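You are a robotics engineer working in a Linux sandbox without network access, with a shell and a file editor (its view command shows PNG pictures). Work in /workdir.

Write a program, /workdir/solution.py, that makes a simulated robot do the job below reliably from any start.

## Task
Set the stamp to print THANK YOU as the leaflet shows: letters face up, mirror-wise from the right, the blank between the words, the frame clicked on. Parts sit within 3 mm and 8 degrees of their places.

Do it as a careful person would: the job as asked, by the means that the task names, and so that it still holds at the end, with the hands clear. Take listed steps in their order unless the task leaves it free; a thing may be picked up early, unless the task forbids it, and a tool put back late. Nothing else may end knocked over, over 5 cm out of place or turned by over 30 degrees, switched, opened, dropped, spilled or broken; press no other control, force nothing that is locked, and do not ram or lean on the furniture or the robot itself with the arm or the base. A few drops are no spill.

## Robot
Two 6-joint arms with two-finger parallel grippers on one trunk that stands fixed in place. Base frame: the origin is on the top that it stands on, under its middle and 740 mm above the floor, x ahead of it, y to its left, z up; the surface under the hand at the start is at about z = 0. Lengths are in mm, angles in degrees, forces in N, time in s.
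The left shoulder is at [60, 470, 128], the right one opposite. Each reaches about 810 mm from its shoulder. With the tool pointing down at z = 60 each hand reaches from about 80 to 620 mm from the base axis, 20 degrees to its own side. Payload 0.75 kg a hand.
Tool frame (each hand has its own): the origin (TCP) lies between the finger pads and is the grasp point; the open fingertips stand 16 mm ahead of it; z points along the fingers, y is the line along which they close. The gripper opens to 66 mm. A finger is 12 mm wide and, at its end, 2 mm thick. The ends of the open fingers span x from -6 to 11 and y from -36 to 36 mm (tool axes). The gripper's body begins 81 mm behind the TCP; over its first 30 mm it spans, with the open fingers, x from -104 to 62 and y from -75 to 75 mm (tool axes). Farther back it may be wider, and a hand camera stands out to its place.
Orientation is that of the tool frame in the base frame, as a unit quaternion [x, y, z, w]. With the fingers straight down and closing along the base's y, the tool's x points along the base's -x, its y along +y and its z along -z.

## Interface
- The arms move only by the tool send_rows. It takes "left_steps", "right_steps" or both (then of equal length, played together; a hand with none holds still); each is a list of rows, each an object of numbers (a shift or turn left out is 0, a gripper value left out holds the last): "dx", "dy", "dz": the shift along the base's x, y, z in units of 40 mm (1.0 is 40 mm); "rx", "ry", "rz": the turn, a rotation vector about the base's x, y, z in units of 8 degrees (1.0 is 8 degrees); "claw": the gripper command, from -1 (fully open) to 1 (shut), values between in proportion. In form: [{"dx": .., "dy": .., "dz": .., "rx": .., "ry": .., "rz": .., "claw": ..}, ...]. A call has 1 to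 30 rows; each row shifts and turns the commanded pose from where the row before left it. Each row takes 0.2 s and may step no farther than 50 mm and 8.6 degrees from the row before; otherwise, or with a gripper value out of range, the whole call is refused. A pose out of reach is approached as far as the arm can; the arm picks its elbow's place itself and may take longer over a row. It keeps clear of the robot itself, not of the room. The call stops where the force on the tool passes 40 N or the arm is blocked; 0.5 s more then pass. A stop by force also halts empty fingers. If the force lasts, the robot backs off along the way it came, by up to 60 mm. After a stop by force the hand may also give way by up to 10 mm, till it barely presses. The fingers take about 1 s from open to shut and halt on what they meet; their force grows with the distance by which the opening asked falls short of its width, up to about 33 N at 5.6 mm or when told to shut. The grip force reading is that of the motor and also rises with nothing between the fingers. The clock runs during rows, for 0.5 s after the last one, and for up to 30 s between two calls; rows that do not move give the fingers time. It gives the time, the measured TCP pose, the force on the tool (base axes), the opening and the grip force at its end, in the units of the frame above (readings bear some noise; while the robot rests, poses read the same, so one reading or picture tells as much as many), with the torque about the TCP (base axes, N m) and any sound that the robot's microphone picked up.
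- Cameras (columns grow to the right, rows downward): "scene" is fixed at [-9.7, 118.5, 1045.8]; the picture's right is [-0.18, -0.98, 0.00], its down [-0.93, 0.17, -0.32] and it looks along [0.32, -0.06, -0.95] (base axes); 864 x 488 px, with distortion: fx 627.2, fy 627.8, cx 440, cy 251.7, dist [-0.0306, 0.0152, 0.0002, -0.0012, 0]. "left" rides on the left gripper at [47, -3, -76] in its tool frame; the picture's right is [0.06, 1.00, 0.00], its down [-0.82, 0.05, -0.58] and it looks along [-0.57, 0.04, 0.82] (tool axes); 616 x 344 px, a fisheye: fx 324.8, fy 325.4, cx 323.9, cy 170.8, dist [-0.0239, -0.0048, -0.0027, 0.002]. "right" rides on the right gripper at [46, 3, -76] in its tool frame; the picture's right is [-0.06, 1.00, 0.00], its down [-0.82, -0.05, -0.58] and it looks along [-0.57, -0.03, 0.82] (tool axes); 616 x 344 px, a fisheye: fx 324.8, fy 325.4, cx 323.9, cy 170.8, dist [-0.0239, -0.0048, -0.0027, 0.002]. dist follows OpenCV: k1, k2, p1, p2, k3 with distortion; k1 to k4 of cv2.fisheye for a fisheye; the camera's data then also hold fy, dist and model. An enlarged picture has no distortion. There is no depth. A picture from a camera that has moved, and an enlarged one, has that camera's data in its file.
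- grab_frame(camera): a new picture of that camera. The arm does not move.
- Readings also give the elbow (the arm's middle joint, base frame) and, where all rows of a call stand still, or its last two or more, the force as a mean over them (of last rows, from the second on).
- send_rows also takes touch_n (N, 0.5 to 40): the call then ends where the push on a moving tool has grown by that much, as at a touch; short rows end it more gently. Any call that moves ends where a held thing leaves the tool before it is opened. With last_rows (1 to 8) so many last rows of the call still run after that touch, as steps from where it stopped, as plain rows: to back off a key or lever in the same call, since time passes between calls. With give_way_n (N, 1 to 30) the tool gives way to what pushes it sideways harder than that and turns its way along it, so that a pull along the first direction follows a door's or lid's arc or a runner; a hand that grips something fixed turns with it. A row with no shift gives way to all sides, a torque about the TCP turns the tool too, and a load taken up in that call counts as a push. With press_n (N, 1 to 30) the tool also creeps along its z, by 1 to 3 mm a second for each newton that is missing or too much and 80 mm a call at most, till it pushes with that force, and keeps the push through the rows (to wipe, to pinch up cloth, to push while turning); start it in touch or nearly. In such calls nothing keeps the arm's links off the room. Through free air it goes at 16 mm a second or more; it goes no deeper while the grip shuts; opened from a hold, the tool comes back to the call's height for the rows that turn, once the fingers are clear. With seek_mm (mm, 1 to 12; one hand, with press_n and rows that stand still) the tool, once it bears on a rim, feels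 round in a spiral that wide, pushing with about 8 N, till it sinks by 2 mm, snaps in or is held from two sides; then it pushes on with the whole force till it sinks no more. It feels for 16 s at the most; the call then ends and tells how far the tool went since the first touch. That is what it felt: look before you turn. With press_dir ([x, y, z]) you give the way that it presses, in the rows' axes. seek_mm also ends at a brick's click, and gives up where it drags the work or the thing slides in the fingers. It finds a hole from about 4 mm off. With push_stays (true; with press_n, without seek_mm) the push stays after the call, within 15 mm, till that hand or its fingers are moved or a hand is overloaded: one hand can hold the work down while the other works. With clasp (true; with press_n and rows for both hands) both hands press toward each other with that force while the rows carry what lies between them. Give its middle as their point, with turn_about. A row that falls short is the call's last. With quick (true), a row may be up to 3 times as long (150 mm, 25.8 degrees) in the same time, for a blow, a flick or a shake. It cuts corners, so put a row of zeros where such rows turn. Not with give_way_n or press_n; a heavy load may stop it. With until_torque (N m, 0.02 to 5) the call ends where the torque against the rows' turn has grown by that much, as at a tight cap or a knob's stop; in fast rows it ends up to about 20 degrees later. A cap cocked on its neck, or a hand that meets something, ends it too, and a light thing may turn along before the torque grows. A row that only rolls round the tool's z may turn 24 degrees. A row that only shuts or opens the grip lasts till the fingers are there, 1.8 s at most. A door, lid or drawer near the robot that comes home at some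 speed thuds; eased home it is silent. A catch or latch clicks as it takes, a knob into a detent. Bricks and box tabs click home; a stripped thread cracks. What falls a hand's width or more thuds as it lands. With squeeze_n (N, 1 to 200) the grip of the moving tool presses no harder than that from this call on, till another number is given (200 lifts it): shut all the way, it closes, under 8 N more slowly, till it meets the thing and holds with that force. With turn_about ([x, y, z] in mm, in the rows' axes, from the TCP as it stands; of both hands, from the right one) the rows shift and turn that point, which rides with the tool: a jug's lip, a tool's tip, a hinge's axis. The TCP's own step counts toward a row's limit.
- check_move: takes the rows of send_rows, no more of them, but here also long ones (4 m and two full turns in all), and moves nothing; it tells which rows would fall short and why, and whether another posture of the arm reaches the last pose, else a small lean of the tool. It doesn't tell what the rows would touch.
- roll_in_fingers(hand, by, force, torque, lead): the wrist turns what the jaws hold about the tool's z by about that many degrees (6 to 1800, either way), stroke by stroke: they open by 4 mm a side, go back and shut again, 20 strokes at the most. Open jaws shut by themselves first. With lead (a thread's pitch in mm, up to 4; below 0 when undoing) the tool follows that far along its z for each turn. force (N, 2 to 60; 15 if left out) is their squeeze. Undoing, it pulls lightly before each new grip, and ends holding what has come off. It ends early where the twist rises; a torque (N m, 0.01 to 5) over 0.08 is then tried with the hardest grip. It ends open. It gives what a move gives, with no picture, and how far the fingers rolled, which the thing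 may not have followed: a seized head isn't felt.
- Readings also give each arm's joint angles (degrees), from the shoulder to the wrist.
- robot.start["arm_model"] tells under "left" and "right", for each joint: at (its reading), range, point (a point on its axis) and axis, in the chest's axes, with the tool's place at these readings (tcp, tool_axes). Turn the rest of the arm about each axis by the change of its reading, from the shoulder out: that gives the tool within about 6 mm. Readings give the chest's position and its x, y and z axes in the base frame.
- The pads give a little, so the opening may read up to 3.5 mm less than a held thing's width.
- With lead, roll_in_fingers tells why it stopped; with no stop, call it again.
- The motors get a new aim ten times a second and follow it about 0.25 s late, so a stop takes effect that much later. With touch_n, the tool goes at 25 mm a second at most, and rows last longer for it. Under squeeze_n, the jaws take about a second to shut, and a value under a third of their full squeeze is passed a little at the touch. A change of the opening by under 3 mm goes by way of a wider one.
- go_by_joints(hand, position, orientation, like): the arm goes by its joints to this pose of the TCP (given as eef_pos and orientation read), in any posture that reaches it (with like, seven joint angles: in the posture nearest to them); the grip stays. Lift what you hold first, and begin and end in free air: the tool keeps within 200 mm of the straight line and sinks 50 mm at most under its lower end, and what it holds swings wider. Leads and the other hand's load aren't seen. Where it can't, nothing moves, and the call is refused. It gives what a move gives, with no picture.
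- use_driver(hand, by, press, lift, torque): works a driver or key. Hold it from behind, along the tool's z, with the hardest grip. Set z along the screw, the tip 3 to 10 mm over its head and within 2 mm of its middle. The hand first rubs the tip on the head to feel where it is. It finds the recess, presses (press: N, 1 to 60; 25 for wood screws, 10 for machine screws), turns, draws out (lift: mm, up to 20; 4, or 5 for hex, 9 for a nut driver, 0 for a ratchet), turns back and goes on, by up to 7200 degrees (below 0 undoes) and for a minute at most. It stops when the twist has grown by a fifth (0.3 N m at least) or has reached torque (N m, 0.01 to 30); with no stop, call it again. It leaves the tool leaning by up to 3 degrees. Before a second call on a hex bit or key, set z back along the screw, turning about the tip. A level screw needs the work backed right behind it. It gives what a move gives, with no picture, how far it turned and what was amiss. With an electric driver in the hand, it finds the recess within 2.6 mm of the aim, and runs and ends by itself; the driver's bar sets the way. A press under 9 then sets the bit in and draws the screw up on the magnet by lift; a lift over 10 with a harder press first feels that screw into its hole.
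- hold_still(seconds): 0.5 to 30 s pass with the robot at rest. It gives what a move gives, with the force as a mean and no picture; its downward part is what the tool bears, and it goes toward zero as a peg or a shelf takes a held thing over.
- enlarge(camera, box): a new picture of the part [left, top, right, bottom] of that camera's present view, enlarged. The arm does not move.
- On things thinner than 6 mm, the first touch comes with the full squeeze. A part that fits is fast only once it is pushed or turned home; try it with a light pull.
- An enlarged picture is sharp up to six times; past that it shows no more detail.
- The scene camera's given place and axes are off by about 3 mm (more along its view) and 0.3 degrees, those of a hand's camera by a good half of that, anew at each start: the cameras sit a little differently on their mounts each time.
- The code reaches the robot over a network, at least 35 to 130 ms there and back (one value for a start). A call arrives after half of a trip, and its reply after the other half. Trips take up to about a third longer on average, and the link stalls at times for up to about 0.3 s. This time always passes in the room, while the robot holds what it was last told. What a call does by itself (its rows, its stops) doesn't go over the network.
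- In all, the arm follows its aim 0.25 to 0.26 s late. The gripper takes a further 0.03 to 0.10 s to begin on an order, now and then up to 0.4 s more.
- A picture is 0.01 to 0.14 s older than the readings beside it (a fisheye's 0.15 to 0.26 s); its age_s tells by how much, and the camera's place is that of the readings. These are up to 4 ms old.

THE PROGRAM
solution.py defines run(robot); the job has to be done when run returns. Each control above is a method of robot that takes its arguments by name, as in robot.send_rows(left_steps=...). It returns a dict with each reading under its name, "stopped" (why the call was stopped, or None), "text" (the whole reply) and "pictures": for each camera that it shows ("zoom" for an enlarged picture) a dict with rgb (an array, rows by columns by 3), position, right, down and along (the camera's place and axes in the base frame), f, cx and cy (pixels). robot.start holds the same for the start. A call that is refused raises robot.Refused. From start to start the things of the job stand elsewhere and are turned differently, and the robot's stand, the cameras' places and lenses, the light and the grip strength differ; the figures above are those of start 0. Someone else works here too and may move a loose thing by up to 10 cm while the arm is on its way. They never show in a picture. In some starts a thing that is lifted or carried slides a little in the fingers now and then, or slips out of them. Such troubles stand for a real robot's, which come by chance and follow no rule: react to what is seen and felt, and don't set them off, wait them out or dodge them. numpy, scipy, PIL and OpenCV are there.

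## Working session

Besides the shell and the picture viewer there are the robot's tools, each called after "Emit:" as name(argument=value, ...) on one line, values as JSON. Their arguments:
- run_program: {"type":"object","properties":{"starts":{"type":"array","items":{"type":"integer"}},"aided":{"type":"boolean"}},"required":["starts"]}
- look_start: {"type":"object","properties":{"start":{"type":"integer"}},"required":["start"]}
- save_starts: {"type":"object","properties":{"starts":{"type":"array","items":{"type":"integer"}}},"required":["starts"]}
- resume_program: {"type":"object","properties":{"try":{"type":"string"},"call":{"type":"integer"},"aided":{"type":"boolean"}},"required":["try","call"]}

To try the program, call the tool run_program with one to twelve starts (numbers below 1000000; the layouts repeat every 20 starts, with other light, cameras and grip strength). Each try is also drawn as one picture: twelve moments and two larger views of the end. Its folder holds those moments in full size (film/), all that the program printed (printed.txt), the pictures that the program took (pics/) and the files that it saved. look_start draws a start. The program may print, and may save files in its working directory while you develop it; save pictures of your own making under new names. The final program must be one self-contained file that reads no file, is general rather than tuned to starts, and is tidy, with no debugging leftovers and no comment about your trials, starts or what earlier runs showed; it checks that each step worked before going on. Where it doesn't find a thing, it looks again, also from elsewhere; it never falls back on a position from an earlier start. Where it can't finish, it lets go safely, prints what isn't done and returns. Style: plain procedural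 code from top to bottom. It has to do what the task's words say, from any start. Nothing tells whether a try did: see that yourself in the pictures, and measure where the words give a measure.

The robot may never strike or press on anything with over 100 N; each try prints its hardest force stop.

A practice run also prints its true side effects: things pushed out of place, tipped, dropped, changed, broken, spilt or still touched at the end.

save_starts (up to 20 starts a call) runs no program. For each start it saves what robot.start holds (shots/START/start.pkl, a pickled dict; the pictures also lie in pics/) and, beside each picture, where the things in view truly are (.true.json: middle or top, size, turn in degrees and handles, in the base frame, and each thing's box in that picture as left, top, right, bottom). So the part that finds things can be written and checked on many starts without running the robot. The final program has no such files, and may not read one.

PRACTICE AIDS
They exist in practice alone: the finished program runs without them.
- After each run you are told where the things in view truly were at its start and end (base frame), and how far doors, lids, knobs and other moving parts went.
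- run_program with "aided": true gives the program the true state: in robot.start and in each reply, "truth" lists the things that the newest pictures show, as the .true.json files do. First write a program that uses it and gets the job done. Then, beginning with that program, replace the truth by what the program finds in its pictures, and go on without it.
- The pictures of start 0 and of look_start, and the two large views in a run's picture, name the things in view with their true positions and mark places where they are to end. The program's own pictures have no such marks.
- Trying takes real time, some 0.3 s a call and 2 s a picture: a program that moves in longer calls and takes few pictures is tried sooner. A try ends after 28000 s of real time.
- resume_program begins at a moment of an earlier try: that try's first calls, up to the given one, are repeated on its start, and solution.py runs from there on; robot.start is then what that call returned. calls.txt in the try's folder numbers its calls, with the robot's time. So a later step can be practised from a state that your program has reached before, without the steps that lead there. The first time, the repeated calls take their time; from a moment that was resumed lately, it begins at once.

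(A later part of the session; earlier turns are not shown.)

```bash
cd /workdir; cat dev/src/70_job.py
```

```text
# ---------------------------------------------------------------- looking with the hands

def look_from(job, point, distance, margin, arms=None, **wishes):
    """Take a hand camera to where it sees a point; gives the arm and the picture."""
    plan = plan_look(job, point, distance, arms or job.arms, **wishes)
    if plan is None:
        return None, None
    travel(job, plan.arm, plan.poses[0], opening=FULL_OPENING, rest=1)
    return plan.arm, hand_view(job, plan.arm, [point], margin)


def calibrate_arm(job, arm):
    """Learn the bias of an arm's joints from its view of the holder or the frame."""
    landmarks = [(holder_shape(job.seated), job.holder), (frame_shape(), job.frame and job.frame.pose)]
    for part, T in landmarks:
        view = None if T is None else look_from(job, T[:3, 3], 170, 200, [arm])[1]
        if view:
            found = locate(view, part, turned(T, range(-10, 11, 2)), 70, tries=6, peaks=2, detail=.4)
            found = refine(view, part, found.pose, 8)
            if merit(found) > .6:
                learn_bias(arm, found.pose, T, (3, 3, 3, 1, 1, 1))
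                return


def search_further(job):
    """Look with a hand camera at the next part of the table, for all that is still missing."""
    if not job.unsearched:
        job.searches += 1
        raise Mishap("something is missing")
    place = job.unsearched.pop(0)
    arm, view = look_from(job, place, 200, 200)
    if view:
        if job.leaflet is None:
            find_leaflet(job, view)
        nearby = place + grid(110, ((-110, -110), (110, 110)))
        find_holder_and_frame(job, view, nearby, lambda part, T: view)
        if job.holder is not None or not job.seated:
            for block in blocks_in(job, view, job.last_seen is not None):
                note_block(job, block)


def update_holder(job, view, reach, slack=FREE):
    """Fit the holder near its known pose. Its pockets repeat, so a wide search also tries it shifted along them."""
    part = holder_shape(job.seated)
    found = refine(view, part, job.holder, reach, slack, (-3, 0, 3) if reach > 5 else (0,))
    if reach > 5:
        shifted = [found.pose @ pose(PITCH * count * EX) for count in range(-5, 6) if count]
        rival = locate(view, part, shifted, 2, slack, 2)
        found = rival if rival.score > found.score + .03 else found
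    if found.score < .5:
        raise Mishap("the holder has moved")
    job.holder = found.pose


def level_by(job, arm, T, expected, points):
    """Learn the arm's bias from a thing seen at T, if it rests on level ground; gives its corrected pose."""
    ups = [EZ] if points is FRAME_CORNERS else [turn(tilt)[2] for tilt in RESTING_TILTS]
    up = T[:3, :3] @ min(ups, key=lambda way: angle(way, T[2, :3]))
    level = moved(T, np.r_[0, 0, 0, np.degrees(np.cross(up, EZ))])
    lowest, ground = apply(level, points)[:, 2].min(), surface(job, T[:3, 3])
    if points is FRAME_CORNERS and lowest > ground + BATTEN_HEIGHT / 2:
        ground += BATTEN_HEIGHT
    if angle(up, EZ) > 4 or abs(lowest - ground) > 7:
        return T
    shift = (expected - T)[:3, 3] * [1, 1, 0]
    doubt = 3 if norm(shift) < 9 else 100
    return learn_bias(arm, T, pose(shift) @ lying_on(ground, level, points), (doubt, doubt, 1.5, .5, .5, 5))


def examine_block(job, arm, view, block):
    """Replace what is known of a block by what a close view shows there; gives the new entry, or None."""
    middle = middle_of(block.pose)
    if norm(np.maximum(abs(apply(inv(job.holder), middle)[:2]) - (104, 20), 0)) < 8:
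        update_holder(job, view, 8)
    hide_behind_parts(job, view)
    place = np.r_[middle[:2], surface(job, middle)]
    guesses = [[block.pose], resting_poses(place)] if middle[2] < place[2] + 22 else [[block.pose]]
    found = unseated(job, view, find_blocks(view, guesses, 25, FREE))
    if not found or found[0].score < .78:
        found = distinct(view, found + unseated(job, view, find_blocks(view, [any_poses(middle)], 25, LOOSE)))
    if not found:
        job.blocks = [other for other in job.blocks if other is not block]
        job.last_seen = place
        return None
    new = min(found, key=lambda other: norm(middle_of(other.pose) - middle) - 20 * (other.name == block.name))
    if new.name in SYMMETRIC:
        new.pose = nearer_way_round(new.pose, block.pose)
    new.pose, new.checked = level_by(job, arm, new.pose, block.pose, BLOCK_CORNERS), True
    if new.clarity > .6:
        new.clarity = 1.
    note_block(job, new)
    job.blocks = [other for other in job.blocks if other is not block]
    return new


def examine_frame(job, arm, view):
    found = refine(view, frame_shape(), job.frame.pose, 20, yaws=(-4, 0, 4))
    if found.score < .65:
        raise Mishap("the frame has moved")
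    job.frame = Record(name="frame", pose=level_by(job, arm, found.pose, job.frame.pose, FRAME_CORNERS))
    return job.frame


def seats_of(name):
    goal = FRAME_SEAT if name == "frame" else seat(WORD.index(name))
    return [goal, goal @ spin(180 * EZ)] if name in SYMMETRIC else [goal]


def seat_error(job, thing):
    """The shift and the turn by which a thing is off its seat, in the holder's axes."""
    errors = [difference(inv(job.holder) @ thing.pose, goal) for goal in seats_of(thing.name)]
    return min(errors, key=norm)


def is_seated(job, thing):
    error = seat_error(job, thing)
    return norm(error[:2]) < 2.5 and error[2] < 3 and norm(error[3:]) < 8


def settle_account(job, block):
    """Count a block as seated if it is; else it stays among the loose ones."""
    if block.name in WORD and is_seated(job, block):
        job.seated = tuple(sorted({*job.seated, WORD.index(block.name)}))
        job.blocks = [other for other in job.blocks if other is not block]
        job.last_seen = None
        return True
    return False


def check_letters(job):
    """Look along the whole row; a letter that is not plainly in its pocket is dealt with anew."""
    for indices in ((0, 1, 2, 3), (4, 5, 6, 7, 8)):
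        middle = np.mean([middle_of(job.holder @ seat(index)) for index in indices], axis=0)
        arm, view = look_from(job, middle, 100, 65, along=job.holder[:3, 0])
        if view is None:
            continue
        update_holder(job, view, 8)
        for index in indices:
            view.covers = [(holder_shape(tuple(set(job.seated) - {index})), job.holder)]
            found = fit(view, block_shape(WORD[index]), job.holder @ seat(index), (2, 2, 1, 2, 2, 2))
            block = Record(name=WORD[index], pose=found.pose, clarity=1., checked=True)
            if found.score < .5 or not is_seated(job, block):
                job.seated = tuple(other for other in job.seated if other != index)
                job.blocks.append(block)
    job.row_checked = len(job.seated) == len(WORD)


# ---------------------------------------------------------------- handling the parts

def grasp(job, arm, thing, grip):
    """Close the fingers on a thing that has just been looked at; tells whether they hold it."""
    goal = thing.pose @ grip.pose
    glide(job, arm, goal @ pose(-22 * EZ), opening=grip.opening, rest=1)
    glide(job, arm, goal, stride=8, rest=1, free=False)
    held = inv(tool_pose(arm)) @ thing.pose
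    send(job, arm, [], opening=0, rest=4)
    if abs(arm.opening - grip.width) > 3:
        let_go(job, arm, grip.opening)
        return False
    held[1, 3] -= apply(held, corners_of(thing).mean(0))[1]
    arm.load, arm.held, arm.grip = thing, held, grip
    job.blocks = [other for other in job.blocks if other is not thing]
    return True


def let_go(job, arm, opening):
    """Open the fingers and draw them back; what they held is entered where it was left."""
    thing, arm.load = arm.load, None
    if thing:
        thing.pose = tool_pose(arm) @ arm.held
        job.blocks += [thing] * (thing is not job.frame)
    send(job, arm, [], opening=opening, rest=2)
    glide(job, arm, tool_pose(arm) @ pose(-38 * EZ), rest=2, free=False)


def find_load(job, arm, view):
    """See how the load sits in the fingers."""
    tool, part = tool_pose(arm), shape_of(arm.load)
    found = locate(view, part, [tool @ arm.held], 3)
    if found.score < .75:
        pivot = tool @ pose((3, 0, 8))
        slid = [pivot @ pose(depth * EZ) @ spin(tilt * EY) @ inv(pivot) @ tool @ arm.held
                for depth, tilt in product((-3, 0, 3, 6), (-20, -10, -4, 0, 4, 10, 20))]
        found = max(found, locate(view, part, slid, 6, tries=6), key=lambda fitted: fitted.score)
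    if found.score < .5 or abs(arm.opening - arm.grip.width) > 3:
        raise Mishap("the load has shifted")
    arm.load.pose, arm.held = found.pose, inv(tool) @ found.pose


def compare_with_seat(job, arm, goal, reach):
    """See the load and the holder in one picture; gives the load's error from its seat."""
    thing = arm.load
    around = corners((-30, 0, 12), (30, 0, 12)) * (2.5 if reach > 5 else 1, 1, 1)
    view = hand_view(job, arm, np.vstack([apply(tool_pose(arm) @ arm.held, corners_of(thing)),
                                          apply(job.holder @ goal, around)]), 20)
    view.covers = [(holder_shape(job.seated), job.holder)] * (reach < 5)
    find_load(job, arm, view)
    view.covers = [(shape_of(thing), thing.pose)]
    update_holder(job, view, reach, (10, 10, 10, .3, .3, 5) if thing is job.frame else FREE)
    return seat_error(job, thing)


def insert(job, arm, goal):
    """Lower the load onto its seat and let go; tells whether it went down."""
    thing = arm.load
    first_touch = LETTER_HEIGHT - POCKET_DEPTH if thing is job.frame else POCKET_DEPTH

    def above(height):
        return job.holder @ pose(height * EZ) @ goal

    travel(job, arm, above(first_touch + 27) @ inv(arm.held), rest=2)
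    compare_with_seat(job, arm, goal, 9)
    for _ in range(4):
        glide(job, arm, above(first_touch + 6.5) @ inv(arm.held), stride=8, rest=2)
        error = compare_with_seat(job, arm, goal, 4)
        if norm(error[:2]) > .8 and error[2] > first_touch + 3.5:
            steer(job, arm, [above(first_touch + 3)], rest=2)
            error = compare_with_seat(job, arm, goal, 4)
        if norm(error[:2]) < 2.5 and error[2] > first_touch - 6:
            steer(job, arm, [above(height) for height in np.arange(first_touch + 1.4, 1.5, -3.1)], rest=2, free=False)
            error = compare_with_seat(job, arm, goal, 4)
        if norm(error[:2]) < 2.5 and error[2] < 6.5:
            let_go(job, arm, arm.grip.opening)
            return True
        glide(job, arm, raised(tool_pose(arm), max(10, first_touch + 20 - error[2])), free=False)
    return False


def set_down(job, arm, rest):
    """Leave the load at rest in a free place."""
    thing = arm.load
    travel(job, arm, raised(release_pose(thing, rest, arm.held)[0], 20), rest=2)
    find_load(job, arm, hand_view(job, arm, apply(tool_pose(arm) @ arm.held, corners_of(thing)), 20))
    glide(job, arm, raised(release_pose(thing, rest, arm.held)[0], -1.5), stride=6, rest=2, free=False)
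    let_go(job, arm, arm.grip.opening)
    thing.pose = rest


def set_aside(job, arm):
    """Get rid of the load in the easiest free place, in whichever way it will rest there."""
    thing, options = arm.load, []
    for rest in free_poses(job, thing, RESTING_TILTS[:1] if thing is job.frame else RESTING_TILTS[:5]):
        tool, tip = release_pose(thing, rest, arm.held)
        options.append((tip + 40 * (rest[2, 2] < .9), arm, arm.grip.opening, (tool,), rest))
    plan = cheapest(obstacles(job, thing), options)
    if plan is None:
        raise Mishap("there is no free place")
    set_down(job, arm, plan.detail)


def move_on(job, thing):
    """Take a thing one step toward its seat: there, or to a place from which that is easier."""
    seats = seats_of(thing.name) if thing.name else []
    plan = plan_move(job, thing, seats)
    if plan is None:
        job.searches += 1
        raise Mishap(f"there is no way to grip the {thing.name or 'block'}")
    arm, grip = plan.arm, plan.detail.grip
    travel(job, arm, thing.pose @ grip.pose @ LOOK_BACK, opening=min(grip.opening + 14, FULL_OPENING), rest=1)
    view = hand_view(job, arm, apply(thing.pose, corners_of(thing)), 32)
    seen = examine_frame(job, arm, view) if thing is job.frame else examine_block(job, arm, view, thing)
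    if seen is None:
        raise Mishap("a block has moved")
    change = difference(seen.pose, thing.pose)
    if settle_account(job, seen) or seen.name != thing.name or norm(change[:3]) > 12 or norm(change[3:]) > 14:
        return
    if clearance(obstacles(job, seen), seen.pose @ grip.pose, grip.opening) < .2 or not grasp(job, arm, seen, grip):
        return
    if plan.detail.seat is None:
        set_down(job, arm, plan.detail.rest)
    elif insert(job, arm, plan.detail.seat):
        confirm_seat(job, arm, seen)
    else:
        set_aside(job, arm)


def confirm_seat(job, arm, thing):
    """After letting go, see where the thing has come to rest."""
    expected = nearer_way_round(job.holder @ seats_of(thing.name)[0], thing.pose)
    view = hand_view(job, arm, apply(expected, corners_of(thing)), 35)
    view.covers = [(shape_of(thing), expected)]
    update_holder(job, view, 4, (10, 10, 10, .3, .3, 5))
    view.covers = [(holder_shape(job.seated), job.holder)]
    expected = nearer_way_round(job.holder @ seats_of(thing.name)[0], thing.pose)
    found = locate(view, shape_of(thing), [raised(expected, height) for height in (0, 5, 10)], 2, (3, 3, 3, 3, 3, 3))
    thing.pose = found.pose
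    if found.score > .55:
        settle_account(job, thing)


def advance_letter(job, name):
    """Take the next step toward seating a letter: find it, make sure of it, or move it."""
    named = [block for block in job.blocks if block.name == name]
    unchecked = sorted((block for block in job.blocks if not block.checked), key=lambda block: block.clarity)
    unreadable = [block for block in job.blocks if block.checked and block.name is None]
    spares_found = SPARES <= {block.name for block in job.blocks if block.clarity > .8}
    if named:
        block = max(named, key=lambda other: other.clarity)
        if block.clarity > .8 or block.checked or block.pose[2, 2] > .9:
            return move_on(job, block)
        return inspect(job, block)
    if unchecked and unchecked[0].clarity < .8:
        return inspect(job, unchecked[0])
    if unreadable and spares_found:
        return move_on(job, unreadable[0])
    if unchecked and not job.unsearched:
        return inspect(job, unchecked[0])
    return search_further(job)


def inspect(job, block):
    """Look at a block's letter from close by."""
    block.checked = True
    arm, view = look_from(job, middle_of(block.pose), 75, 45, facing=block.pose[:3, 2])
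    seen = view and examine_block(job, arm, view, block)
    if seen:
        settle_account(job, seen)


def press_frame(job):
    """Press on both rails of the frame, in the middle and then toward its ends, till it clicks."""
    for x, force in ((0, 10), (0, 20), (55, 14), (-55, 14)):
        top = job.holder @ FRAME_SEAT @ pose((x, 0, 0))
        options = [(abs(pitch) + 10 * (arm is not job.busy) + .05 * norm(difference(T, tool_pose(arm))[3:]), arm, 26,
                    (raised(T, 6),), T) for arm, yaw, pitch in product(job.arms, (0, 180), (0, -12, 12, -22, 22))
                   for T in [top @ pose(axes=turn(yaw * EZ) @ turn(pitch * EY) @ DOWN) @ pose((-3, 0, -16))]]
        plan = cheapest(obstacles(job, job.frame), options)
        if plan and not job.clicked:
            arm = plan.arm
            travel(job, arm, raised(plan.detail, 30), opening=26, rest=1)
            glide(job, arm, raised(plan.detail, 3), stride=8, rest=1, free=False)
            send(job, arm, [], rest=8, press_n=force, press_dir=[0, 0, -1])
            arm.command = forward(arm, arm.joints)[0]
            glide(job, arm, raised(tool_pose(arm), 70), free=False)
            park(job, arm)
            go_home(job, arm)


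def advance_frame(job):
    error = seat_error(job, job.frame)
    if norm(error[:2]) < 4 and error[2] < 9 and norm(error[3:]) < 7 and not job.pressed:
        job.pressed = True
        press_frame(job)
    else:
        job.pressed = False
        move_on(job, job.frame)


def recover(job):
    """After a mishap: rise, get out of the way, look at everything again and put down what is still held."""
    arm = job.busy
    if arm:
        if arm.load and arm.opening < arm.grip.width - 5:
            job.last_seen, arm.load = tool_pose(arm)[:3, 3] * [1, 1, 0], None
        glide(job, arm, at_carrying_height(raised(tool_pose(arm), 5)), free=False)
        park(job, arm)
    survey(job, thorough=job.last_seen is not None)
    for arm in job.arms:
        if arm.load:
            set_aside(job, arm)
    job.upset = job.row_checked = False


def next_step(job):
    missing = [name for index, name in enumerate(WORD) if index not in job.seated]
    if job.upset:
        recover(job)
    elif job.holder is None or job.frame is None:
        search_further(job)
    elif missing:
        advance_letter(job, missing[0])
    elif not job.row_checked:
        check_letters(job)
    else:
        advance_frame(job)


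def start_job(robot):
    job = Record(robot=robot, arms=[make_arm(robot.start, hand) for hand in ("left", "right")], busy=None,
                 scene=make_view(robot.start["pictures"]["scene"]), levelling=np.eye(4),
                 board=None, leaflet=None, holder=None, frame=None, blocks=[], seated=(),
                 unsearched=[], last_seen=None, searches=0,
                 upset=False, row_checked=False, pressed=False, clicked=False)
    for arm in job.arms:
        go_home(job, arm)
        calibrate_mount(job, arm)
    level_scene(job)
    survey(job, thorough=False)
    for arm in job.arms:
        calibrate_arm(job, arm)
    return job


def run(robot):
    job = start_job(robot)
    for _ in range(120):
        if job.clicked or job.searches > 3:
            break
        try:
            next_step(job)
        except Mishap as mishap:
            print("Looking again:", mishap)
            job.upset = True
    if job.busy:
        park(job, job.busy)
    missing = [name for index, name in enumerate(WORD) if index not in job.seated]
    if job.clicked and not missing:
        print("The stamp is set to THANK YOU and the frame is clicked on.")
    else:
        print("Not done:", ", ".join(missing + ["the frame"] * (not job.clicked)))
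```

```bash
cd /workdir; cat dev/x5.py; echo ------; cat dev/trace.py; echo ------; cat dev/lib.py; echo -----; cat dev/lg.sh dev/build.py dev/replay.py; echo ----; cat dev/g7.py; echo ----; cat dev/g9.py
```

```text
# ======== experiment: repeatability of a one-directional approach
import pickle
np.set_printoptions(precision=2, suppress=True, linewidth=200)
LOG=[]
class Rec:
    def __init__(s, robot): s.robot=robot; s.start=robot.start
    def __getattr__(s, name):
        def call(**kw):
            r=getattr(s.robot,name)(**kw); LOG.append((name,kw,{a:b for a,b in r.items() if a not in('pictures','truth')})); return r
        return call
def lead_path(job,arm,path,way,rest=1):
    send(job,arm,[forward(arm,q+arm.sag+w*arm.slack)[0] for q,w in zip(path,way)],rest=rest)
def approach(job,arm,goal,height,windup,stride):
    start=inverse(arm,raised(goal,height),arm.joints); path=line(arm,start,goal,stride)
    way=np.where(path[-1]-start>-.03,1,-1); pre=start-windup*way
    w0=np.sign(pre-arm.joints)
    fade=np.clip(1-np.arange(1,len(path)+1)/(len(path)-1),0,1)
    lead_path(job,arm,[pre,pre]+[q-windup*way*f for q,f in zip(path,fade)],[w0,w0]+[way]*len(path))
    short=np.clip(path[-1]-arm.joints,-1,1)
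    arm.sag=arm.sag+short
    return way,short
def run(robot):
    robot=Rec(robot); rng=np.random.default_rng(0); out=[]
    job=Record(robot=robot,arms=[make_arm(robot.start,h) for h in('left','right')],busy=None,clicked=False)
    for arm in job.arms: go_home(job,arm)
    tip=pose((3,0,31))
    for arm in job.arms:
        s=arm.side
        for (x,y,yaw,pitch) in ((240,100*s,0,0),(300,-20*s,90,0),(270,-100*s,-60*s,-22),(400,250*s,0,20)):
            G=pose((x,y,100),turn(yaw*EZ)@turn(pitch*EY)@DOWN)
            if posture(arm,raised(G,40)) is None: G=pose((x,y,100),turn(yaw*EZ)@turn(-pitch*EY)@DOWN)
            if posture(arm,raised(G,40)) is None: print('skip',x,y); continue
            for windup,stride,height in ((.4,3.3,16),(.8,3.3,16),(.4,5.5,16)):
                follow(job,arm,sweep(arm,arm.joints,posture(arm,raised(G,40))),free=False,rest=1)
                for k in range(4):
                    goal=pose(np.r_[rng.normal(0,1.5,2),0])@G
                    way,short=approach(job,arm,goal,height,windup,stride)
                    out.append(dict(hand=arm.hand,place=(x,y,yaw,pitch),var=(windup,stride),k=k,way=way,short=short,sag=arm.sag,q=arm.joints,err=difference(tool_pose(arm)@tip,goal@tip),stretch=stretch(arm,goal)))
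                for k,d in ((4,9),(5,6)):
                    path=line(arm,arm.joints,raised(tool_pose(arm),-d),stride); goal=forward(arm,path[-1])[0]
                    lead=inverse(arm,arm.command,arm.joints)-arm.joints
                    send(job,arm,[forward(arm,q+lead)[0] for q in path],rest=1)
                    out.append(dict(hand=arm.hand,place=(x,y,yaw,pitch),var=(windup,stride),k=k,way=way,short=path[-1]-arm.joints,sag=arm.sag,q=arm.joints,err=difference(tool_pose(arm)@tip,goal@tip),stretch=stretch(arm,goal)))
        follow(job,arm,sweep(arm,arm.joints,posture(arm,raised(tool_pose(arm),30))),free=False)
        go_home(job,arm)
    pickle.dump(out,open('exp.pkl','wb')); pickle.dump((dict(robot.start),LOG,[]),open('log.pkl','wb'))
------


# ================= DEV ONLY
import pickle, traceback, time, copy
np.set_printoptions(precision=1, suppress=True, linewidth=200)
DEV = Record(calls=0, t=0, depth=0, view=None, views=0, truth={}, log=[], cpu0=time.process_time(), states=[], job=None)
def say(*a):
    with open('log.txt','a') as f: print(f"[{DEV.calls:3d} {DEV.t:6.1f}s cpu{time.process_time()-DEV.cpu0:5.0f}]"+'  '*DEV.depth, *a, file=f)
class Recorder:
    def __init__(s, robot): s.robot=robot; s.start=robot.start; s.Refused=robot.Refused
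    def __getattr__(s, name):
        def call(**kw):
            r=getattr(s.robot,name)(**kw)
            DEV.calls+=1; DEV.t=r.get('time_s',DEV.t)
            for t in r.get('truth') or []: DEV.truth[t['name']]=t
            k={a:b for a,b in r.items() if a!='pictures'}
            k['pictures']={c:{a:(b if a!='rgb' else cv2.imencode('.png',b)[1]) for a,b in p.items()} for c,p in (r.get('pictures') or {}).items() if c=='zoom'}
            DEV.log.append((name,kw,k))
            if r.get('stopped'): say('STOPPED',r['stopped'])
            for l in r.get('text','').split('\n'):
                if 'heard' in l: say('HEARD',l)
            return r
        return call
def overlay(name, view, items):
    im=view.image.astype(np.uint8).copy()
    im[cv2.morphologyEx(view.masked,cv2.MORPH_GRADIENT,np.ones((2,2),np.uint8))>0]=(255,255,0)
    covers,view.covers=view.covers,[]
    for part,T in items:
        P,px,n,w=visible_edges(view,part,T)
        for u in px[in_sight(view,P)]: cv2.circle(im,(int(u[0]*16),int(u[1]*16)),14,(0,255,0),-1,cv2.LINE_AA,4)
    view.covers=covers
    cv2.imwrite(f'o{DEV.calls:03d}_{name}.jpg',im[:,:,::-1])
def P(T):
    if T is None: return 'None'
    return f"{T[:3,3]} h{heading(T):.1f} z{np.round(T[:3,2],2).tolist()}"
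def B(b):
    if b is None: return 'None'
    return f"{b.name} {P(b.pose)} cl{getattr(b,'clarity',0):.2f} sc{getattr(b,'score',0):.2f}"
def all_parts(job):
    return known_parts(job)+[(shape_of(a.load),a.load.pose) for a in job.arms if a.load and a.load is not job.frame]
def wrap(name, before=None, after=None):
    f=globals()[name]
    def g(*a,**k):
        if before: say(name, before(*a,**k))
        DEV.depth+=1
        try: r=f(*a,**k)
        finally: DEV.depth-=1
        if after:
            m=after(r,*a,**k)
            if m is not None: say('=',name, m)
        return r
    globals()[name]=g
def setview(r,*a,**k): DEV.view=r
wrap('hand_view',after=setview)
def ov(name):
    overlay(name,DEV.view,all_parts(DEV.job)); return ''
def a_survey(r,job,*a,**k):
    DEV.job=job
    say('holder',P(job.holder)); say('frame',B(job.frame)); say('leaflet',P(job.leaflet)); say('board',P(job.board))
    for b in job.blocks: say('  ',B(b))
    return ''
wrap('survey',lambda *a,**k:'',a_survey)
wrap('calibrate_arm',lambda job,arm:arm.hand,lambda r,job,arm:f"bias {arm.bias} mount {arm.mount[:3,3]}"+ov('calib'))
wrap('search_further',lambda job:job.unsearched[:1],lambda r,job:ov('search'))
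wrap('inspect',lambda job,b:B(b))
wrap('move_on',lambda job,b:B(b))
wrap('plan_move',None,lambda r,*a:'None' if r is None else f"{r.arm.hand} cost {r.cost:.0f} seat {r.detail.seat is not None} grip {P(r.detail.grip.pose)} tool {P(r.poses[0])} -> {P(r.poses[1])}")
wrap('examine_block',None,lambda r,job,arm,*a:B(r)+f" bias {arm.bias}"+ov('exam'))
wrap('examine_frame',None,lambda r,job,arm,*a:B(r)+f" bias {arm.bias}"+ov('examf'))
wrap('grasp',None,lambda r,job,arm,*a:f"{r} open {arm.opening} tool {P(tool_pose(arm))}")
wrap('insert',lambda *a:'',lambda r,*a:r)
wrap('set_down',lambda job,arm,rest:P(rest),lambda r,*a:ov('setdown'))
wrap('set_aside',lambda *a:'')
wrap('compare_with_seat',None,lambda r,job,arm,goal,reach:f"err {r} held {difference(arm.held,inv(arm.grip.pose))} holder {P(job.holder)} sc {DEV.sc[-3:]}"+ov('cmp'))
DEV.sc=[]
def a_sc(r,*a,**k): DEV.sc=DEV.sc[-5:]+[round(float(r.score),2)]
wrap('refine',None,a_sc); wrap('locate',None,a_sc)
wrap('confirm_seat',None,lambda r,job,arm,t:f"{seat_error(job,t)} seated {job.seated} sc {DEV.sc[-3:]}"+ov('conf'))
wrap('check_letters',lambda *a:'',lambda r,job:f"{job.seated}"+ov('row'))
wrap('press_frame',lambda *a:'',lambda r,job:job.clicked)
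wrap('recover',lambda *a:'')
def b_step(job):
    DEV.job=job
    s=copy.copy(job); s.robot=None; s.scene=None
    DEV.states.append((DEV.calls,pickle.dumps(s)))
    return '-'*20
_next=next_step
def next_step(job):
    b_step(job)
    try: _next(job)
    except Mishap as m:
        say('MISHAP',m)
        try: ov('mishap')
        except Exception: pass
        raise
    if DEV.t>LIMIT: raise SystemError('time limit')
LIMIT=1500
_run=run
def run(robot):
    try: _run(Recorder(robot))
    except Exception:
        say(traceback.format_exc()); print(traceback.format_exc()[-700:])
    finally:
        print('time',DEV.t,'calls',DEV.calls,'cpu',round(time.process_time()-DEV.cpu0))
        st={a:b for a,b in robot.start.items()}
        pickle.dump((st,DEV.log,DEV.states),open('log.pkl','wb'))
------
import sys; sys.path.insert(0,'/workdir/dev')
from core import *
import pickle,json,glob,time
exec(open('/workdir/dev/devlib.py').read().split('class Recorder')[0]); exec('def overlay'+open('/workdir/dev/devlib.py').read().split('def overlay')[1].split('def grip')[0])
def undist_scene(p):
    K=np.array([[p['f'],0,p['cx']],[0,p['fy'],p['cy']],[0,0,1]]); K2=K.copy(); K2[1,1]=p['f']
    q=dict(p); q['rgb']=cv2.undistort(p['rgb'],K,np.array(p['dist']),None,K2); return q
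def truths(s):
    T={}
    for f in sorted(glob.glob(f'/workdir/shots/{s%20}/pics/*.true.json')):
        d=json.load(open(f)); d=d if isinstance(d,list) else d.get('things',d)
        for t in d: T[t['name']]=t
    return T
def pic(p):
    p=dict(p); p['rgb']=cv2.imdecode(p['rgb'],1); return p
def wrap(a,m=360): return (a+m/2)%m-m/2
class Fake:
    """scene camera from the tiles of run 005"""
    def __init__(s,n):
        s.start=pickle.load(open(f'/workdir/shots/{n}/start.pkl','rb')); s.truth,am,log=pickle.load(open(f'/workdir/runs/005_start{n}/log.pkl','rb'))
        s.full=undist_scene([e[3] for e in log if e[0]=='pic' and e[2]=='full'][0]); s.tiles=[e[3] for e in log if e[0]=='pic' and e[2]=='tile']; s.n=0
    def enlarge(s,camera,box):
        s.n+=1; p=s.full; w=max(box[2]-box[0],(box[3]-box[1])*16/9); k=864/w; c=np.array([box[0]+box[2],box[1]+box[3]])/2
        q=dict(p,f=p['f']*k,cx=431.5+(p['cx']-c[0])*k,cy=242.5+(p['cy']-c[1])*k); im=np.zeros((486,864,3),np.uint8)
        for t in [p]+s.tiles:
            z=q['f']/t['f']; src=t['rgb'] if z>.8 else cv2.GaussianBlur(t['rgb'],(0,0),.4/z)
            M=np.float32([[z,0,q['cx']-z*t['cx']],[0,z,q['cy']-z*t['cy']]]); m=np.zeros(src.shape[:2],np.uint8); m[2:-2,2:-2]=1
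            m=cv2.warpAffine(m,M,(864,486),flags=0)>0; im[m]=cv2.warpAffine(src,M,(864,486),flags=cv2.INTER_CUBIC)[m]
        q['rgb']=im; return dict(pictures=dict(zoom=q))
def views(*runs,kind=None):
    out=[]
    for run in runs:
        for d in pickle.load(open(f'/workdir/runs/{run}/views.pkl','rb')):
            if kind is None or d['kind'] in kind: out.append(Record(**d))
    return out
def view_of(d):
    return Record(camera=d.camera,image=cv2.imdecode(d.png,1).astype(np.float32),blurred={},maps={},focal=d.focal,centre=d.centre,masked=cv2.imdecode(d.mask,0),covers=[])
R10=('010_start0','010_start1','010_start3','010_start6')
import functools
@functools.cache
def runlog(run): return pickle.load(open(f'/workdir/runs/{run}/log.pkl','rb'))
def state(run,n):
    """the job at the last step that began at or before call n"""
    st,log,states=runlog(run); return pickle.loads([s for k,s in states if k<=n][-1] if states[0][0]<=n else states[0][1])
class One:
    def __init__(s,run,n): s.start,log,_=runlog(run); s.r=log[n-1][2]
    def enlarge(s,**k): return dict(s.r,pictures=dict(zoom=pic(s.r['pictures']['zoom'])))
def hand_at(run,n,job):
    st,log,_=runlog(run); hand=log[n-1][1]['camera']; arm=[a for a in job.arms if a.hand==hand][0]
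    take_reading(arm,[r for name,kw,r in log[:n] if hand+'_eef_pos' in r][-1]); job.robot=One(run,n)
    return arm,hand_view(job,arm,[tool_pose(arm)[:3,3]])
-----
#!/bin/bash
# lg.sh run from to [pattern]
sed -E 's/cpu +[0-9]+//; s/ +/ /g; s/\[ /[/g; s/compare_with_seat/cmp/; s/examine_/ex_/; s/ holder \[[^]]*\] h[-0-9.]+ z\[[^]]*\] sc/ sc/; s/z\[-?0.0, -?0.0, 1.0\]/up/g' runs/$1/log.txt | awk -v a=${2:-0} -v b=${3:-99999} '{n=$1; gsub(/\[/,"",n); if (n+0>=a && n+0<=b) print}' | grep -v -E '^\[[0-9 .s]+\] (leaflet|board|[A-Z] \[|blank \[|= survey|insert $|= set_down)' | grep -E "${4:-.}" | cut -c1-190
import sys,glob
tail=sys.argv[1:]
src=''.join(open(f).read() for f in sorted(glob.glob('/workdir/dev/src/[0-9]*.py')))
open('/workdir/dev/core.py','w').write(src)
if tail!=['none']:
    open('/workdir/solution.py','w').write(src+''.join(open('/workdir/dev/'+t).read() for t in tail))
"""replay.py run core : collects the hand views of a run with the poses fitted in them -> runs/RUN/views.pkl"""
import sys,pickle,importlib,cv2,numpy as np
run=sys.argv[1]; C=importlib.import_module(sys.argv[2])
st,log,states=pickle.load(open(f'/workdir/runs/{run}/log.pkl','rb'))
class Stop(Exception): pass
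class Replay:
    def __init__(s,n): s.n=n; s.start=st
    def __getattr__(s,name):
        def call(**kw):
            if s.n>=len(log) or log[s.n][0]!=name or kw.get('camera')=='scene': raise Stop
            r=dict(log[s.n][2]); r['pictures']={c:dict(p,rgb=cv2.imdecode(p['rgb'],1)) for c,p in r['pictures'].items()}; s.n+=1; return r
        return call
out=[]; last={}
hv=C.hand_view
def hand_view(job,arm,*a,**k):
    v=hv(job,arm,*a,**k); last.update(v=v,n=job.robot.n,hand=arm.hand,tool=C.tool_pose(arm),opening=arm.opening); return v
C.hand_view=hand_view
def hook(name,thing):
    f=getattr(C,name)
    def g(job,*a,**k):
        before=job.holder; t0=thing(job,*a); p0=t0 and t0.pose; seated=job.seated; r=None
        try: r=f(job,*a,**k); return r
        finally:
            t=r if name.startswith('examine') else thing(job,*a); v=last['v']
            out.append(dict(kind=name,n=last['n'],hand=last['hand'],tool=last['tool'],opening=last['opening'],png=log[last['n']-1][2]['pictures']['zoom']['rgb'],camera=v.camera,focal=v.focal,centre=v.centre,mask=cv2.imencode('.png',v.masked)[1],
              holder0=before,holder=job.holder,seated=seated,name=t and t.name,pose=t and t.pose,pose0=p0,board=job.board,run=run))
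    setattr(C,name,g)
hook('compare_with_seat',lambda job,arm,*a:arm.load); hook('confirm_seat',lambda job,arm,t:t); hook('examine_block',lambda job,arm,v,b:b); hook('examine_frame',lambda job,*a:job.frame)
hook('check_letters',lambda job:None); hook('search_further',lambda job:None)
for n,s in states:
    job=pickle.loads(s)
    if job.upset or n>int(sys.argv[3]): continue
    job.robot=Replay(n)
    try: C.next_step(job)
    except (Stop,C.Mishap): pass
    except Exception as e: print(n,repr(e))
pickle.dump(out,open(f'/workdir/runs/{run}/views.pkl','wb')); print(run,len(out))
----
from lib import *
np.set_printoptions(precision=1,suppress=True,linewidth=200)
def right_pockets(view,part,found):
    def support(f): return f.evidence+4*np.maximum(contrasts(view,part,f.pose),0).sum()
    rivals=[fit(view,part,found.pose@pose(PITCH*k*EX),(2,2,2,1,1,1),.8) for k in range(-4,5)]
    s=np.array([support(f) for f in rivals]); best=rivals[s.argmax()]
    return fit(view,part,best.pose),s
for run in R10:
    st,log,states=runlog(run)
    for n,(name,kw,r) in enumerate(log[:states[0][0]],1):
        if name=='enlarge' and kw['camera']!='scene' and n>6:
            job=state(run,0)
            for a in job.arms: a.b=a.bias; a.bias=a.bias*0
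            arm,v=hand_at(run,n,job); part=holder_shape(); T=job.holder; t=time.time()
            f0=locate(v,part,turned(T,range(-10,11,2)),70,tries=6,peaks=2,detail=.4)
            f1=refine(v,part,f0.pose,8); f2,s=right_pockets(v,part,f1)
            print(run,n,arm.hand,'%.2f %.2f %.2f share %.2f'%(f0.score,f1.score,f2.score,f2.share),difference(f2.pose,T),s.round().astype(int),'old bias',arm.b,'%.1fs'%(time.time()-t))
    print(job.holder[:3,3],heading(job.holder),job.holder[:3,2]*57.3,job.frame.pose[:3,3],job.frame.pose[:3,2]*57.3,job.board[:3,3],heading(job.board))
----
from lib import *
np.set_printoptions(precision=1,suppress=True,linewidth=200)
def truth_near(run,n,p):
    st,log,_=runlog(run); tr={}
    for name,kw,r in log[:n]:
        for t in r.get('truth') or []: tr[t['name']]=t
    t=min((t for t in tr.values() if 'block' in t['name']),key=lambda t:norm(np.array(t['centre'])-p)); return t['name'][7:9]+' d=%.0f tilt %d'%(norm(np.array(t['centre'])-p),t['tilt'])
for run in sys.argv[2:]:
  for d in views(run,kind=[sys.argv[1]]):
    job=state(run,d.n); job.holder=d.holder; job.seated=d.seated; v=view_of(d); t=time.time()
    if d.kind=='search_further':
        B=blocks_in(job,v,False)
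    else:
        hide_behind_parts(job,v); middle=middle_of(d.pose0); place=np.r_[middle[:2],surface(job,middle)]
        B=unseated(job,v,find_blocks(v,[[d.pose0],resting_poses(place)],25,FREE))
        B=sorted(B,key=lambda b:norm(middle_of(b.pose)-middle))[:2]
    print(run[-6:],d.n,d.name,'%.0fs'%(time.time()-t),' | '.join(f"{b.name} {middle_of(b.pose).round().astype(int)} up{b.pose[2,2]:.1f} s{b.score:.2f} c{b.clarity:.1f} sh{b.share:.1f} ({truth_near(run,d.n,middle_of(b.pose))})" for b in B))
```

View /workdir/start0/pics/000_scene.png

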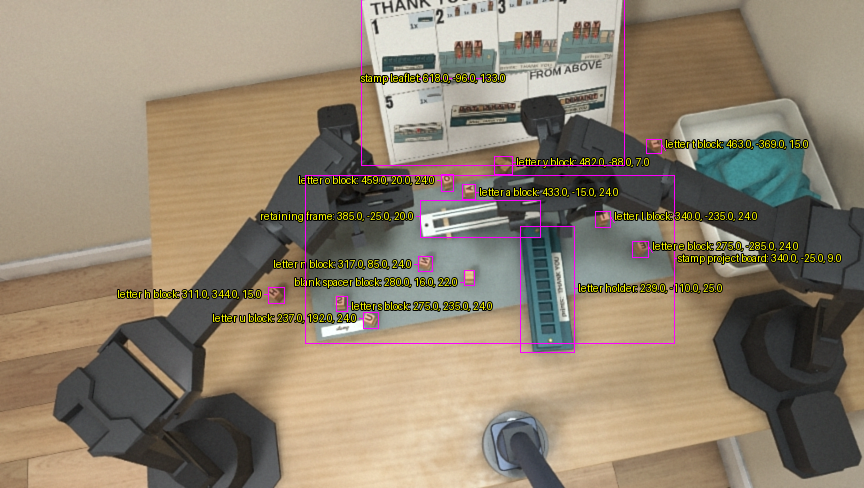

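```bash
cd /workdir; dev/lg.sh 010_start0 0 150 | head -90; tail -5 runs/010_start0/log.txt
```

```text
[6 4.4s ] survey 
[18 4.4s ] holder [241.9 -103.3 30.2] h-6.8 z[-0.01, 0.01, 1.0]
[18 4.4s ] frame frame [387.6 -25.3 17.8] h89.7 z[-0.01, 0.02, 1.0] cl0.00 sc0.00
[18 4.4s ] None [472.1 -96.2 7. ] h-11.5 z[0.78, 0.63, 0.0] cl0.00 sc0.83
[18 4.4s ] calibrate_arm left
[20 43.6s ] = calibrate_arm bias [0.1 0.6 0.5 -0.9 -1.4 -0. ] mount [44.4 -1.9 -72.4]
[20 43.6s ] calibrate_arm right
[23 51.3s ] = calibrate_arm bias [0.2 -0. 0. 0.7 -0.7 -0. ] mount [46.1 2.9 -78.9]
[23 51.3s ] move_on T [461.4 -364.6 9. ] h-178.6 up cl1.00 sc0.90
[23 51.3s ] = plan_move right cost 8 seat True grip [-3. 0. 31.5] h-0.0 z[0.0, 0.0, -1.0] tool [464.4 -364.5 40.5] h-178.6 z[0.0, 0.0, -1.0] -> [313.3 -111.5 52.6] h-6.8 z[0.01, -0.01, -1.0]
[25 55.3s ] = ex_block T [462.6 -365.4 -0. ] h-176.9 up cl1.00 sc0.86 bias [0.3 -0.2 0.2 0.9 -0.7 -0. ]
[28 60.5s ] = grasp True open 13.9 tool [464.7 -364.8 31.8] h-176.8 z[0.0, 0.0, -1.0]
[30 67.1s ] = cmp err [1.1 0.3 35.1 0.2 -1.5 -0.2] held [-1.3 0. -1.9 -0.3 0.7 -0.2] sc [0.78, 0.78, 0.62]
[32 69.4s ] = cmp err [-0.4 -0.3 11.8 0.3 -0. 0.1] held [-1.4 0.1 -2. -0.3 0.5 -0.1] sc [0.78, 0.78, 0.78]
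[34 71.6s ] = cmp err [1.1 1. 0.5 2.7 -0.2 -0.4] held [-1.3 -1. -2.3 1.9 0.4 0.5] sc [0.85, 0.75, 0.75]
[36 75.6s ] = insert True
[37 75.6s ] = confirm_seat [0.9 -0.5 1.5 0.4 0.5 -0. ] seated (0,) sc [0.77, 0.77, 0.9]
[37 75.6s ] move_on H [310.6 343.8 0. ] h132.2 up cl1.00 sc0.91
[37 75.6s ] = plan_move left cost 37 seat False grip [0. 3. 31.5] h-90.0 z[0.0, 0.0, -1.0] tool [308.4 341.7 31.5] h42.2 z[-0.0, -0.0, -1.0] -> [183.2 32.1 31.5] h120.0 z[0.0, 0.0, -1.0]
[40 90.0s ] = ex_block H [313. 346.5 0.3] h133.1 up cl1.00 sc0.98 bias [0.1 0.4 1. -0.5 -1.7 0.1]
[43 95.0s ] = grasp True open 12.9 tool [312.3 347. 31.3] h43.9 z[-0.0, 0.0, -1.0]
[43 95.0s ] set_down [181.7 34.7 0. ] h-150.0 up
[48 103.9s ] move_on H [181.7 34.7 0. ] h-150.0 up cl1.00 sc0.98
[48 103.9s ] = plan_move right cost 8 seat True grip [-3. 0. 31.5] h-0.0 z[0.0, 0.0, -1.0] tool [184.3 36.2 31.5] h-150.0 z[0.0, 0.0, -1.0] -> [292.8 -108. 51.9] h-6.8 z[-0.0, -0.02, -1.0]
[51 111.7s ] = ex_block H [182.1 33.3 -0.4] h-150.3 z[-0.01, 0.0, 1.0] cl1.00 sc0.93 bias [0.1 -0.3 0.2 1.3 -0.8 -0.2]
[54 117.1s ] = grasp True open 13.9 tool [184.4 35.5 29.1] h-150.1 z[0.0, -0.0, -1.0]
[56 123.1s ] = cmp err [1.3 -0.5 33.6 -0.6 -0.8 -0. ] held [-0.9 -0.1 -4. -0.1 0.5 -0.1] sc [0.78, 0.78, 0.65]
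[58 125.5s ] = cmp err [-0.5 0. 13.3 0.5 0.2 0.1] held [-1. -0.1 -4.4 0.2 -0.1 0.3] sc [0.79, 0.8, 0.8]
[60 127.7s ] = cmp err [0.1 0.1 -0.9 -0.4 1.2 0.4] held [-1.7 0.1 -4.2 -0.5 -1.1 -0.3] sc [0.78, 0.75, 0.75]
[62 131.7s ] = insert True
[63 131.7s ] = confirm_seat [1. 0.2 0.7 0. 1. -0.3] seated (0, 1) sc [0.79, 0.79, 0.85]
[63 131.7s ] move_on A [433.8 -14.7 9. ] h-3.1 up cl1.00 sc0.92
[63 131.7s ] = plan_move right cost 36 seat True grip [-1.5 0. 31.8] h180.0 z[0.41, 0.0, -0.91] tool [432.3 -14.6 40.8] h176.9 z[0.41, -0.02, -0.91] -> [275.8 -105. 54.1] h173.4 z[0.4, -0.06
[65 138.1s ] = ex_block A [432.1 -14. 8.2] h-3.8 z[-0.02, 0.0, 1.0] cl1.00 sc0.71 bias [-0.2 -0.3 0.1 2. -0.5 -0.4]
[68 145.1s ] = grasp True open 13.9 tool [430.4 -13.2 41.2] h176.2 z[0.43, -0.03, -0.9]
[70 147.9s ] = cmp err [-2.8 2.1 32.2 1. 1.3 2.8] held [-1.2 0.2 -0.4 -1.6 2. -1.5] sc [0.82, 0.82, 0.52]
[72 149.9s ] = cmp err [0.5 -0.7 15.8 0. -0.4 0.1] held [-1. 0.1 -1.1 -1.4 1.5 -1.6] sc [0.7, 0.81, 0.81]
[74 151.6s ] = cmp err [-0.5 0.5 11.2 0. -0.3 -0.5] held [-1. 0. -1.1 -0.9 1.4 -1.3] sc [0.73, 0.79, 0.79]
[76 154.0s ] MISHAP the load has shifted
[76 154.0s ] recover 
[78 158.7s ] survey 
[90 158.7s ] holder [241.8 -102.9 31.5] h-6.8 z[-0.01, 0.01, 1.0]
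[90 158.7s ] frame frame [387.7 -25.3 17.6] h-90.3 z[-0.01, 0.03, 1.0] cl0.00 sc0.00
[90 158.7s ] None [472.1 -96.2 7. ] h-19.7 z[0.78, 0.63, 0.0] cl0.00 sc0.83
[90 158.7s ] set_aside 
[90 158.7s ] set_down [181.7 104. 0. ] h60.0 up
[95 202.0s ] move_on A [181.7 104. 0. ] h60.0 up cl1.00 sc0.71
[95 202.0s ] = plan_move right cost 22 seat True grip [-0.4 0. 31.9] h180.0 z[0.31, 0.0, -0.95] tool [181.5 103.7 31.9] h-120.0 z[0.15, 0.27, -0.95] -> [278.6 -107. 53.6] h173.4 z[0.31, -0.0
[97 203.7s ] = ex_block A [180. 105.6 -0.6] h60.5 up cl1.00 sc0.90 bias [-0.3 -0.5 0.2 1.8 -0.5 -0.6]
[100 208.6s ] = grasp True open 13.9 tool [179.9 106.8 32.7] h-119.6 z[0.14, 0.27, -0.95]
[102 212.3s ] = cmp err [0.2 0.2 35.2 -0.3 -0.7 0.5] held [-1.2 -0.3 -1.1 0.1 0.4 -0.1] sc [0.81, 0.81, 0.55]
[104 214.4s ] = cmp err [-2.3 1.3 16.7 0.7 -0.2 -0.2] held [-1. -0.1 -1.8 -0.1 -0. -0.2] sc [0.79, 0.77, 0.77]
[106 216.3s ] = cmp err [0.4 0.6 11.3 0.5 -0.9 -0.1] held [-1. -0.1 -1.9 -0.1 -0.1 -0. ] sc [0.79, 0.77, 0.77]
[108 218.6s ] = cmp err [-0.1 1.3 11. 1.2 -1.2 0.4] held [-1. -0.1 -1.9 -0. -0.1 -0.2] sc [0.75, 0.75, 0.75]
[111 221.4s ] = cmp err [0.2 2.8 13. 0.2 -0. 1.1] held [-1. -0.1 -2. 0.1 -0.1 0. ] sc [0.77, 0.81, 0.81]
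[114 224.1s ] = cmp err [1. -0.3 11.6 0.1 0. 0.7] held [-1.1 -0.1 -1.6 -0.1 0.1 -0.1] sc [0.8, 0.79, 0.79]
[116 226.3s ] = cmp err [2.7 2.8 11.5 0.8 -0.5 -0.4] held [-1.1 -0.3 -1.7 0.4 0.1 0.1] sc [0.76, 0.8, 0.8]
[119 229.1s ] = cmp err [2.2 0.2 11.8 -0.1 -0. -0. ] held [-1.1 -0.3 -1.6 0.4 0.1 0. ] sc [0.79, 0.8, 0.8]
[121 231.2s ] = cmp err [1.8 3.1 11.8 1. -0.5 -0. ] held [-1. -0.3 -2.1 0.4 -0.2 -0. ] sc [0.77, 0.8, 0.8]
[122 232.4s ] = insert False
[122 232.4s ] set_aside 
[122 232.4s ] set_down [181.7 104. 0. ] h90.0 up
[127 242.8s ] move_on A [181.7 104. 0. ] h90.0 up cl1.00 sc0.90
[127 242.8s ] = plan_move right cost 21 seat True grip [-0.4 0. 31.9] h180.0 z[0.31, 0.0, -0.95] tool [181.7 103.6 31.9] h-90.0 z[0.0, 0.31, -0.95] -> [281.2 -109.4 54.4] h171.7 z[0.3, -0.06
[129 244.2s ] = ex_block A [182.1 105.7 0.3] h90.5 z[0.0, 0.01, 1.0] cl1.00 sc0.92 bias [-0.4 -0.7 0.5 1.9 -1.2 -1.1]
[132 249.4s ] = grasp True open 13.9 tool [182.2 108.2 33.3] h-88.9 z[-0.0, 0.3, -0.95]
[134 254.1s ] = cmp err [0.5 -0.7 37.1 0.3 -0. 0.1] held [1.4 0.2 -3. -0.9 0.1 -0. ] sc [0.83, 0.83, 0.54]
[136 256.4s ] = cmp err [-0.1 0.1 13.3 0.2 -1.1 0.1] held [0.8 0.2 -2.6 -1. -1. 0.1] sc [0.82, 0.81, 0.81]
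[138 258.6s ] = cmp err [-1.7 -0.2 -0.1 0.2 -0.6 0.4] held [1.3 0.2 -3.2 -0.9 -0.4 -0.1] sc [0.77, 0.75, 0.75]
[140 262.2s ] = insert True
[141 262.2s ] = confirm_seat [-2.1 -0.3 0.9 0.2 0.1 0.1] seated (0, 1, 2) sc [0.75, 0.75, 0.83]
[141 262.2s ] move_on N [317.2 85.1 9. ] h149.8 up cl1.00 sc0.93
[141 262.2s ] = plan_move left cost 36 seat False grip [-0. -3. 31.5] h90.0 z[0.0, 0.0, -1.0] tool [318.7 87.7 40.5] h-120.2 z[-0.0, 0.0, -1.0] -> [181.7 31.7 31.5] h90.0 z[0.0, 0.0, -1.0]
[144 272.8s ] = ex_block N [317.6 83. 8.6] h149.5 up cl1.00 sc1.01 bias [-0. 0.2 1.2 -0.4 -1.5 -0.1]
[147 277.8s ] = grasp True open 12.9 tool [318.9 85.4 38.5] h-120.1 z[-0.0, 0.0, -1.0]
[147 277.8s ] set_down [181.7 34.7 0. ] h0.0 up
[449  818.0s cpu  213]   = insert True
[450  818.0s cpu  214]   = confirm_seat [-0.5 -0.3  0.1  0.3  1.  -0.5] seated (0, 1, 2, 3, 4, 5, 6, 7, 8) sc [0.62, 0.68, 0.86]
[450  818.0s cpu  214] press_frame 
[453  823.6s cpu  214]   HEARD heard: snap
[456  831.3s cpu  214] = press_frame True
```

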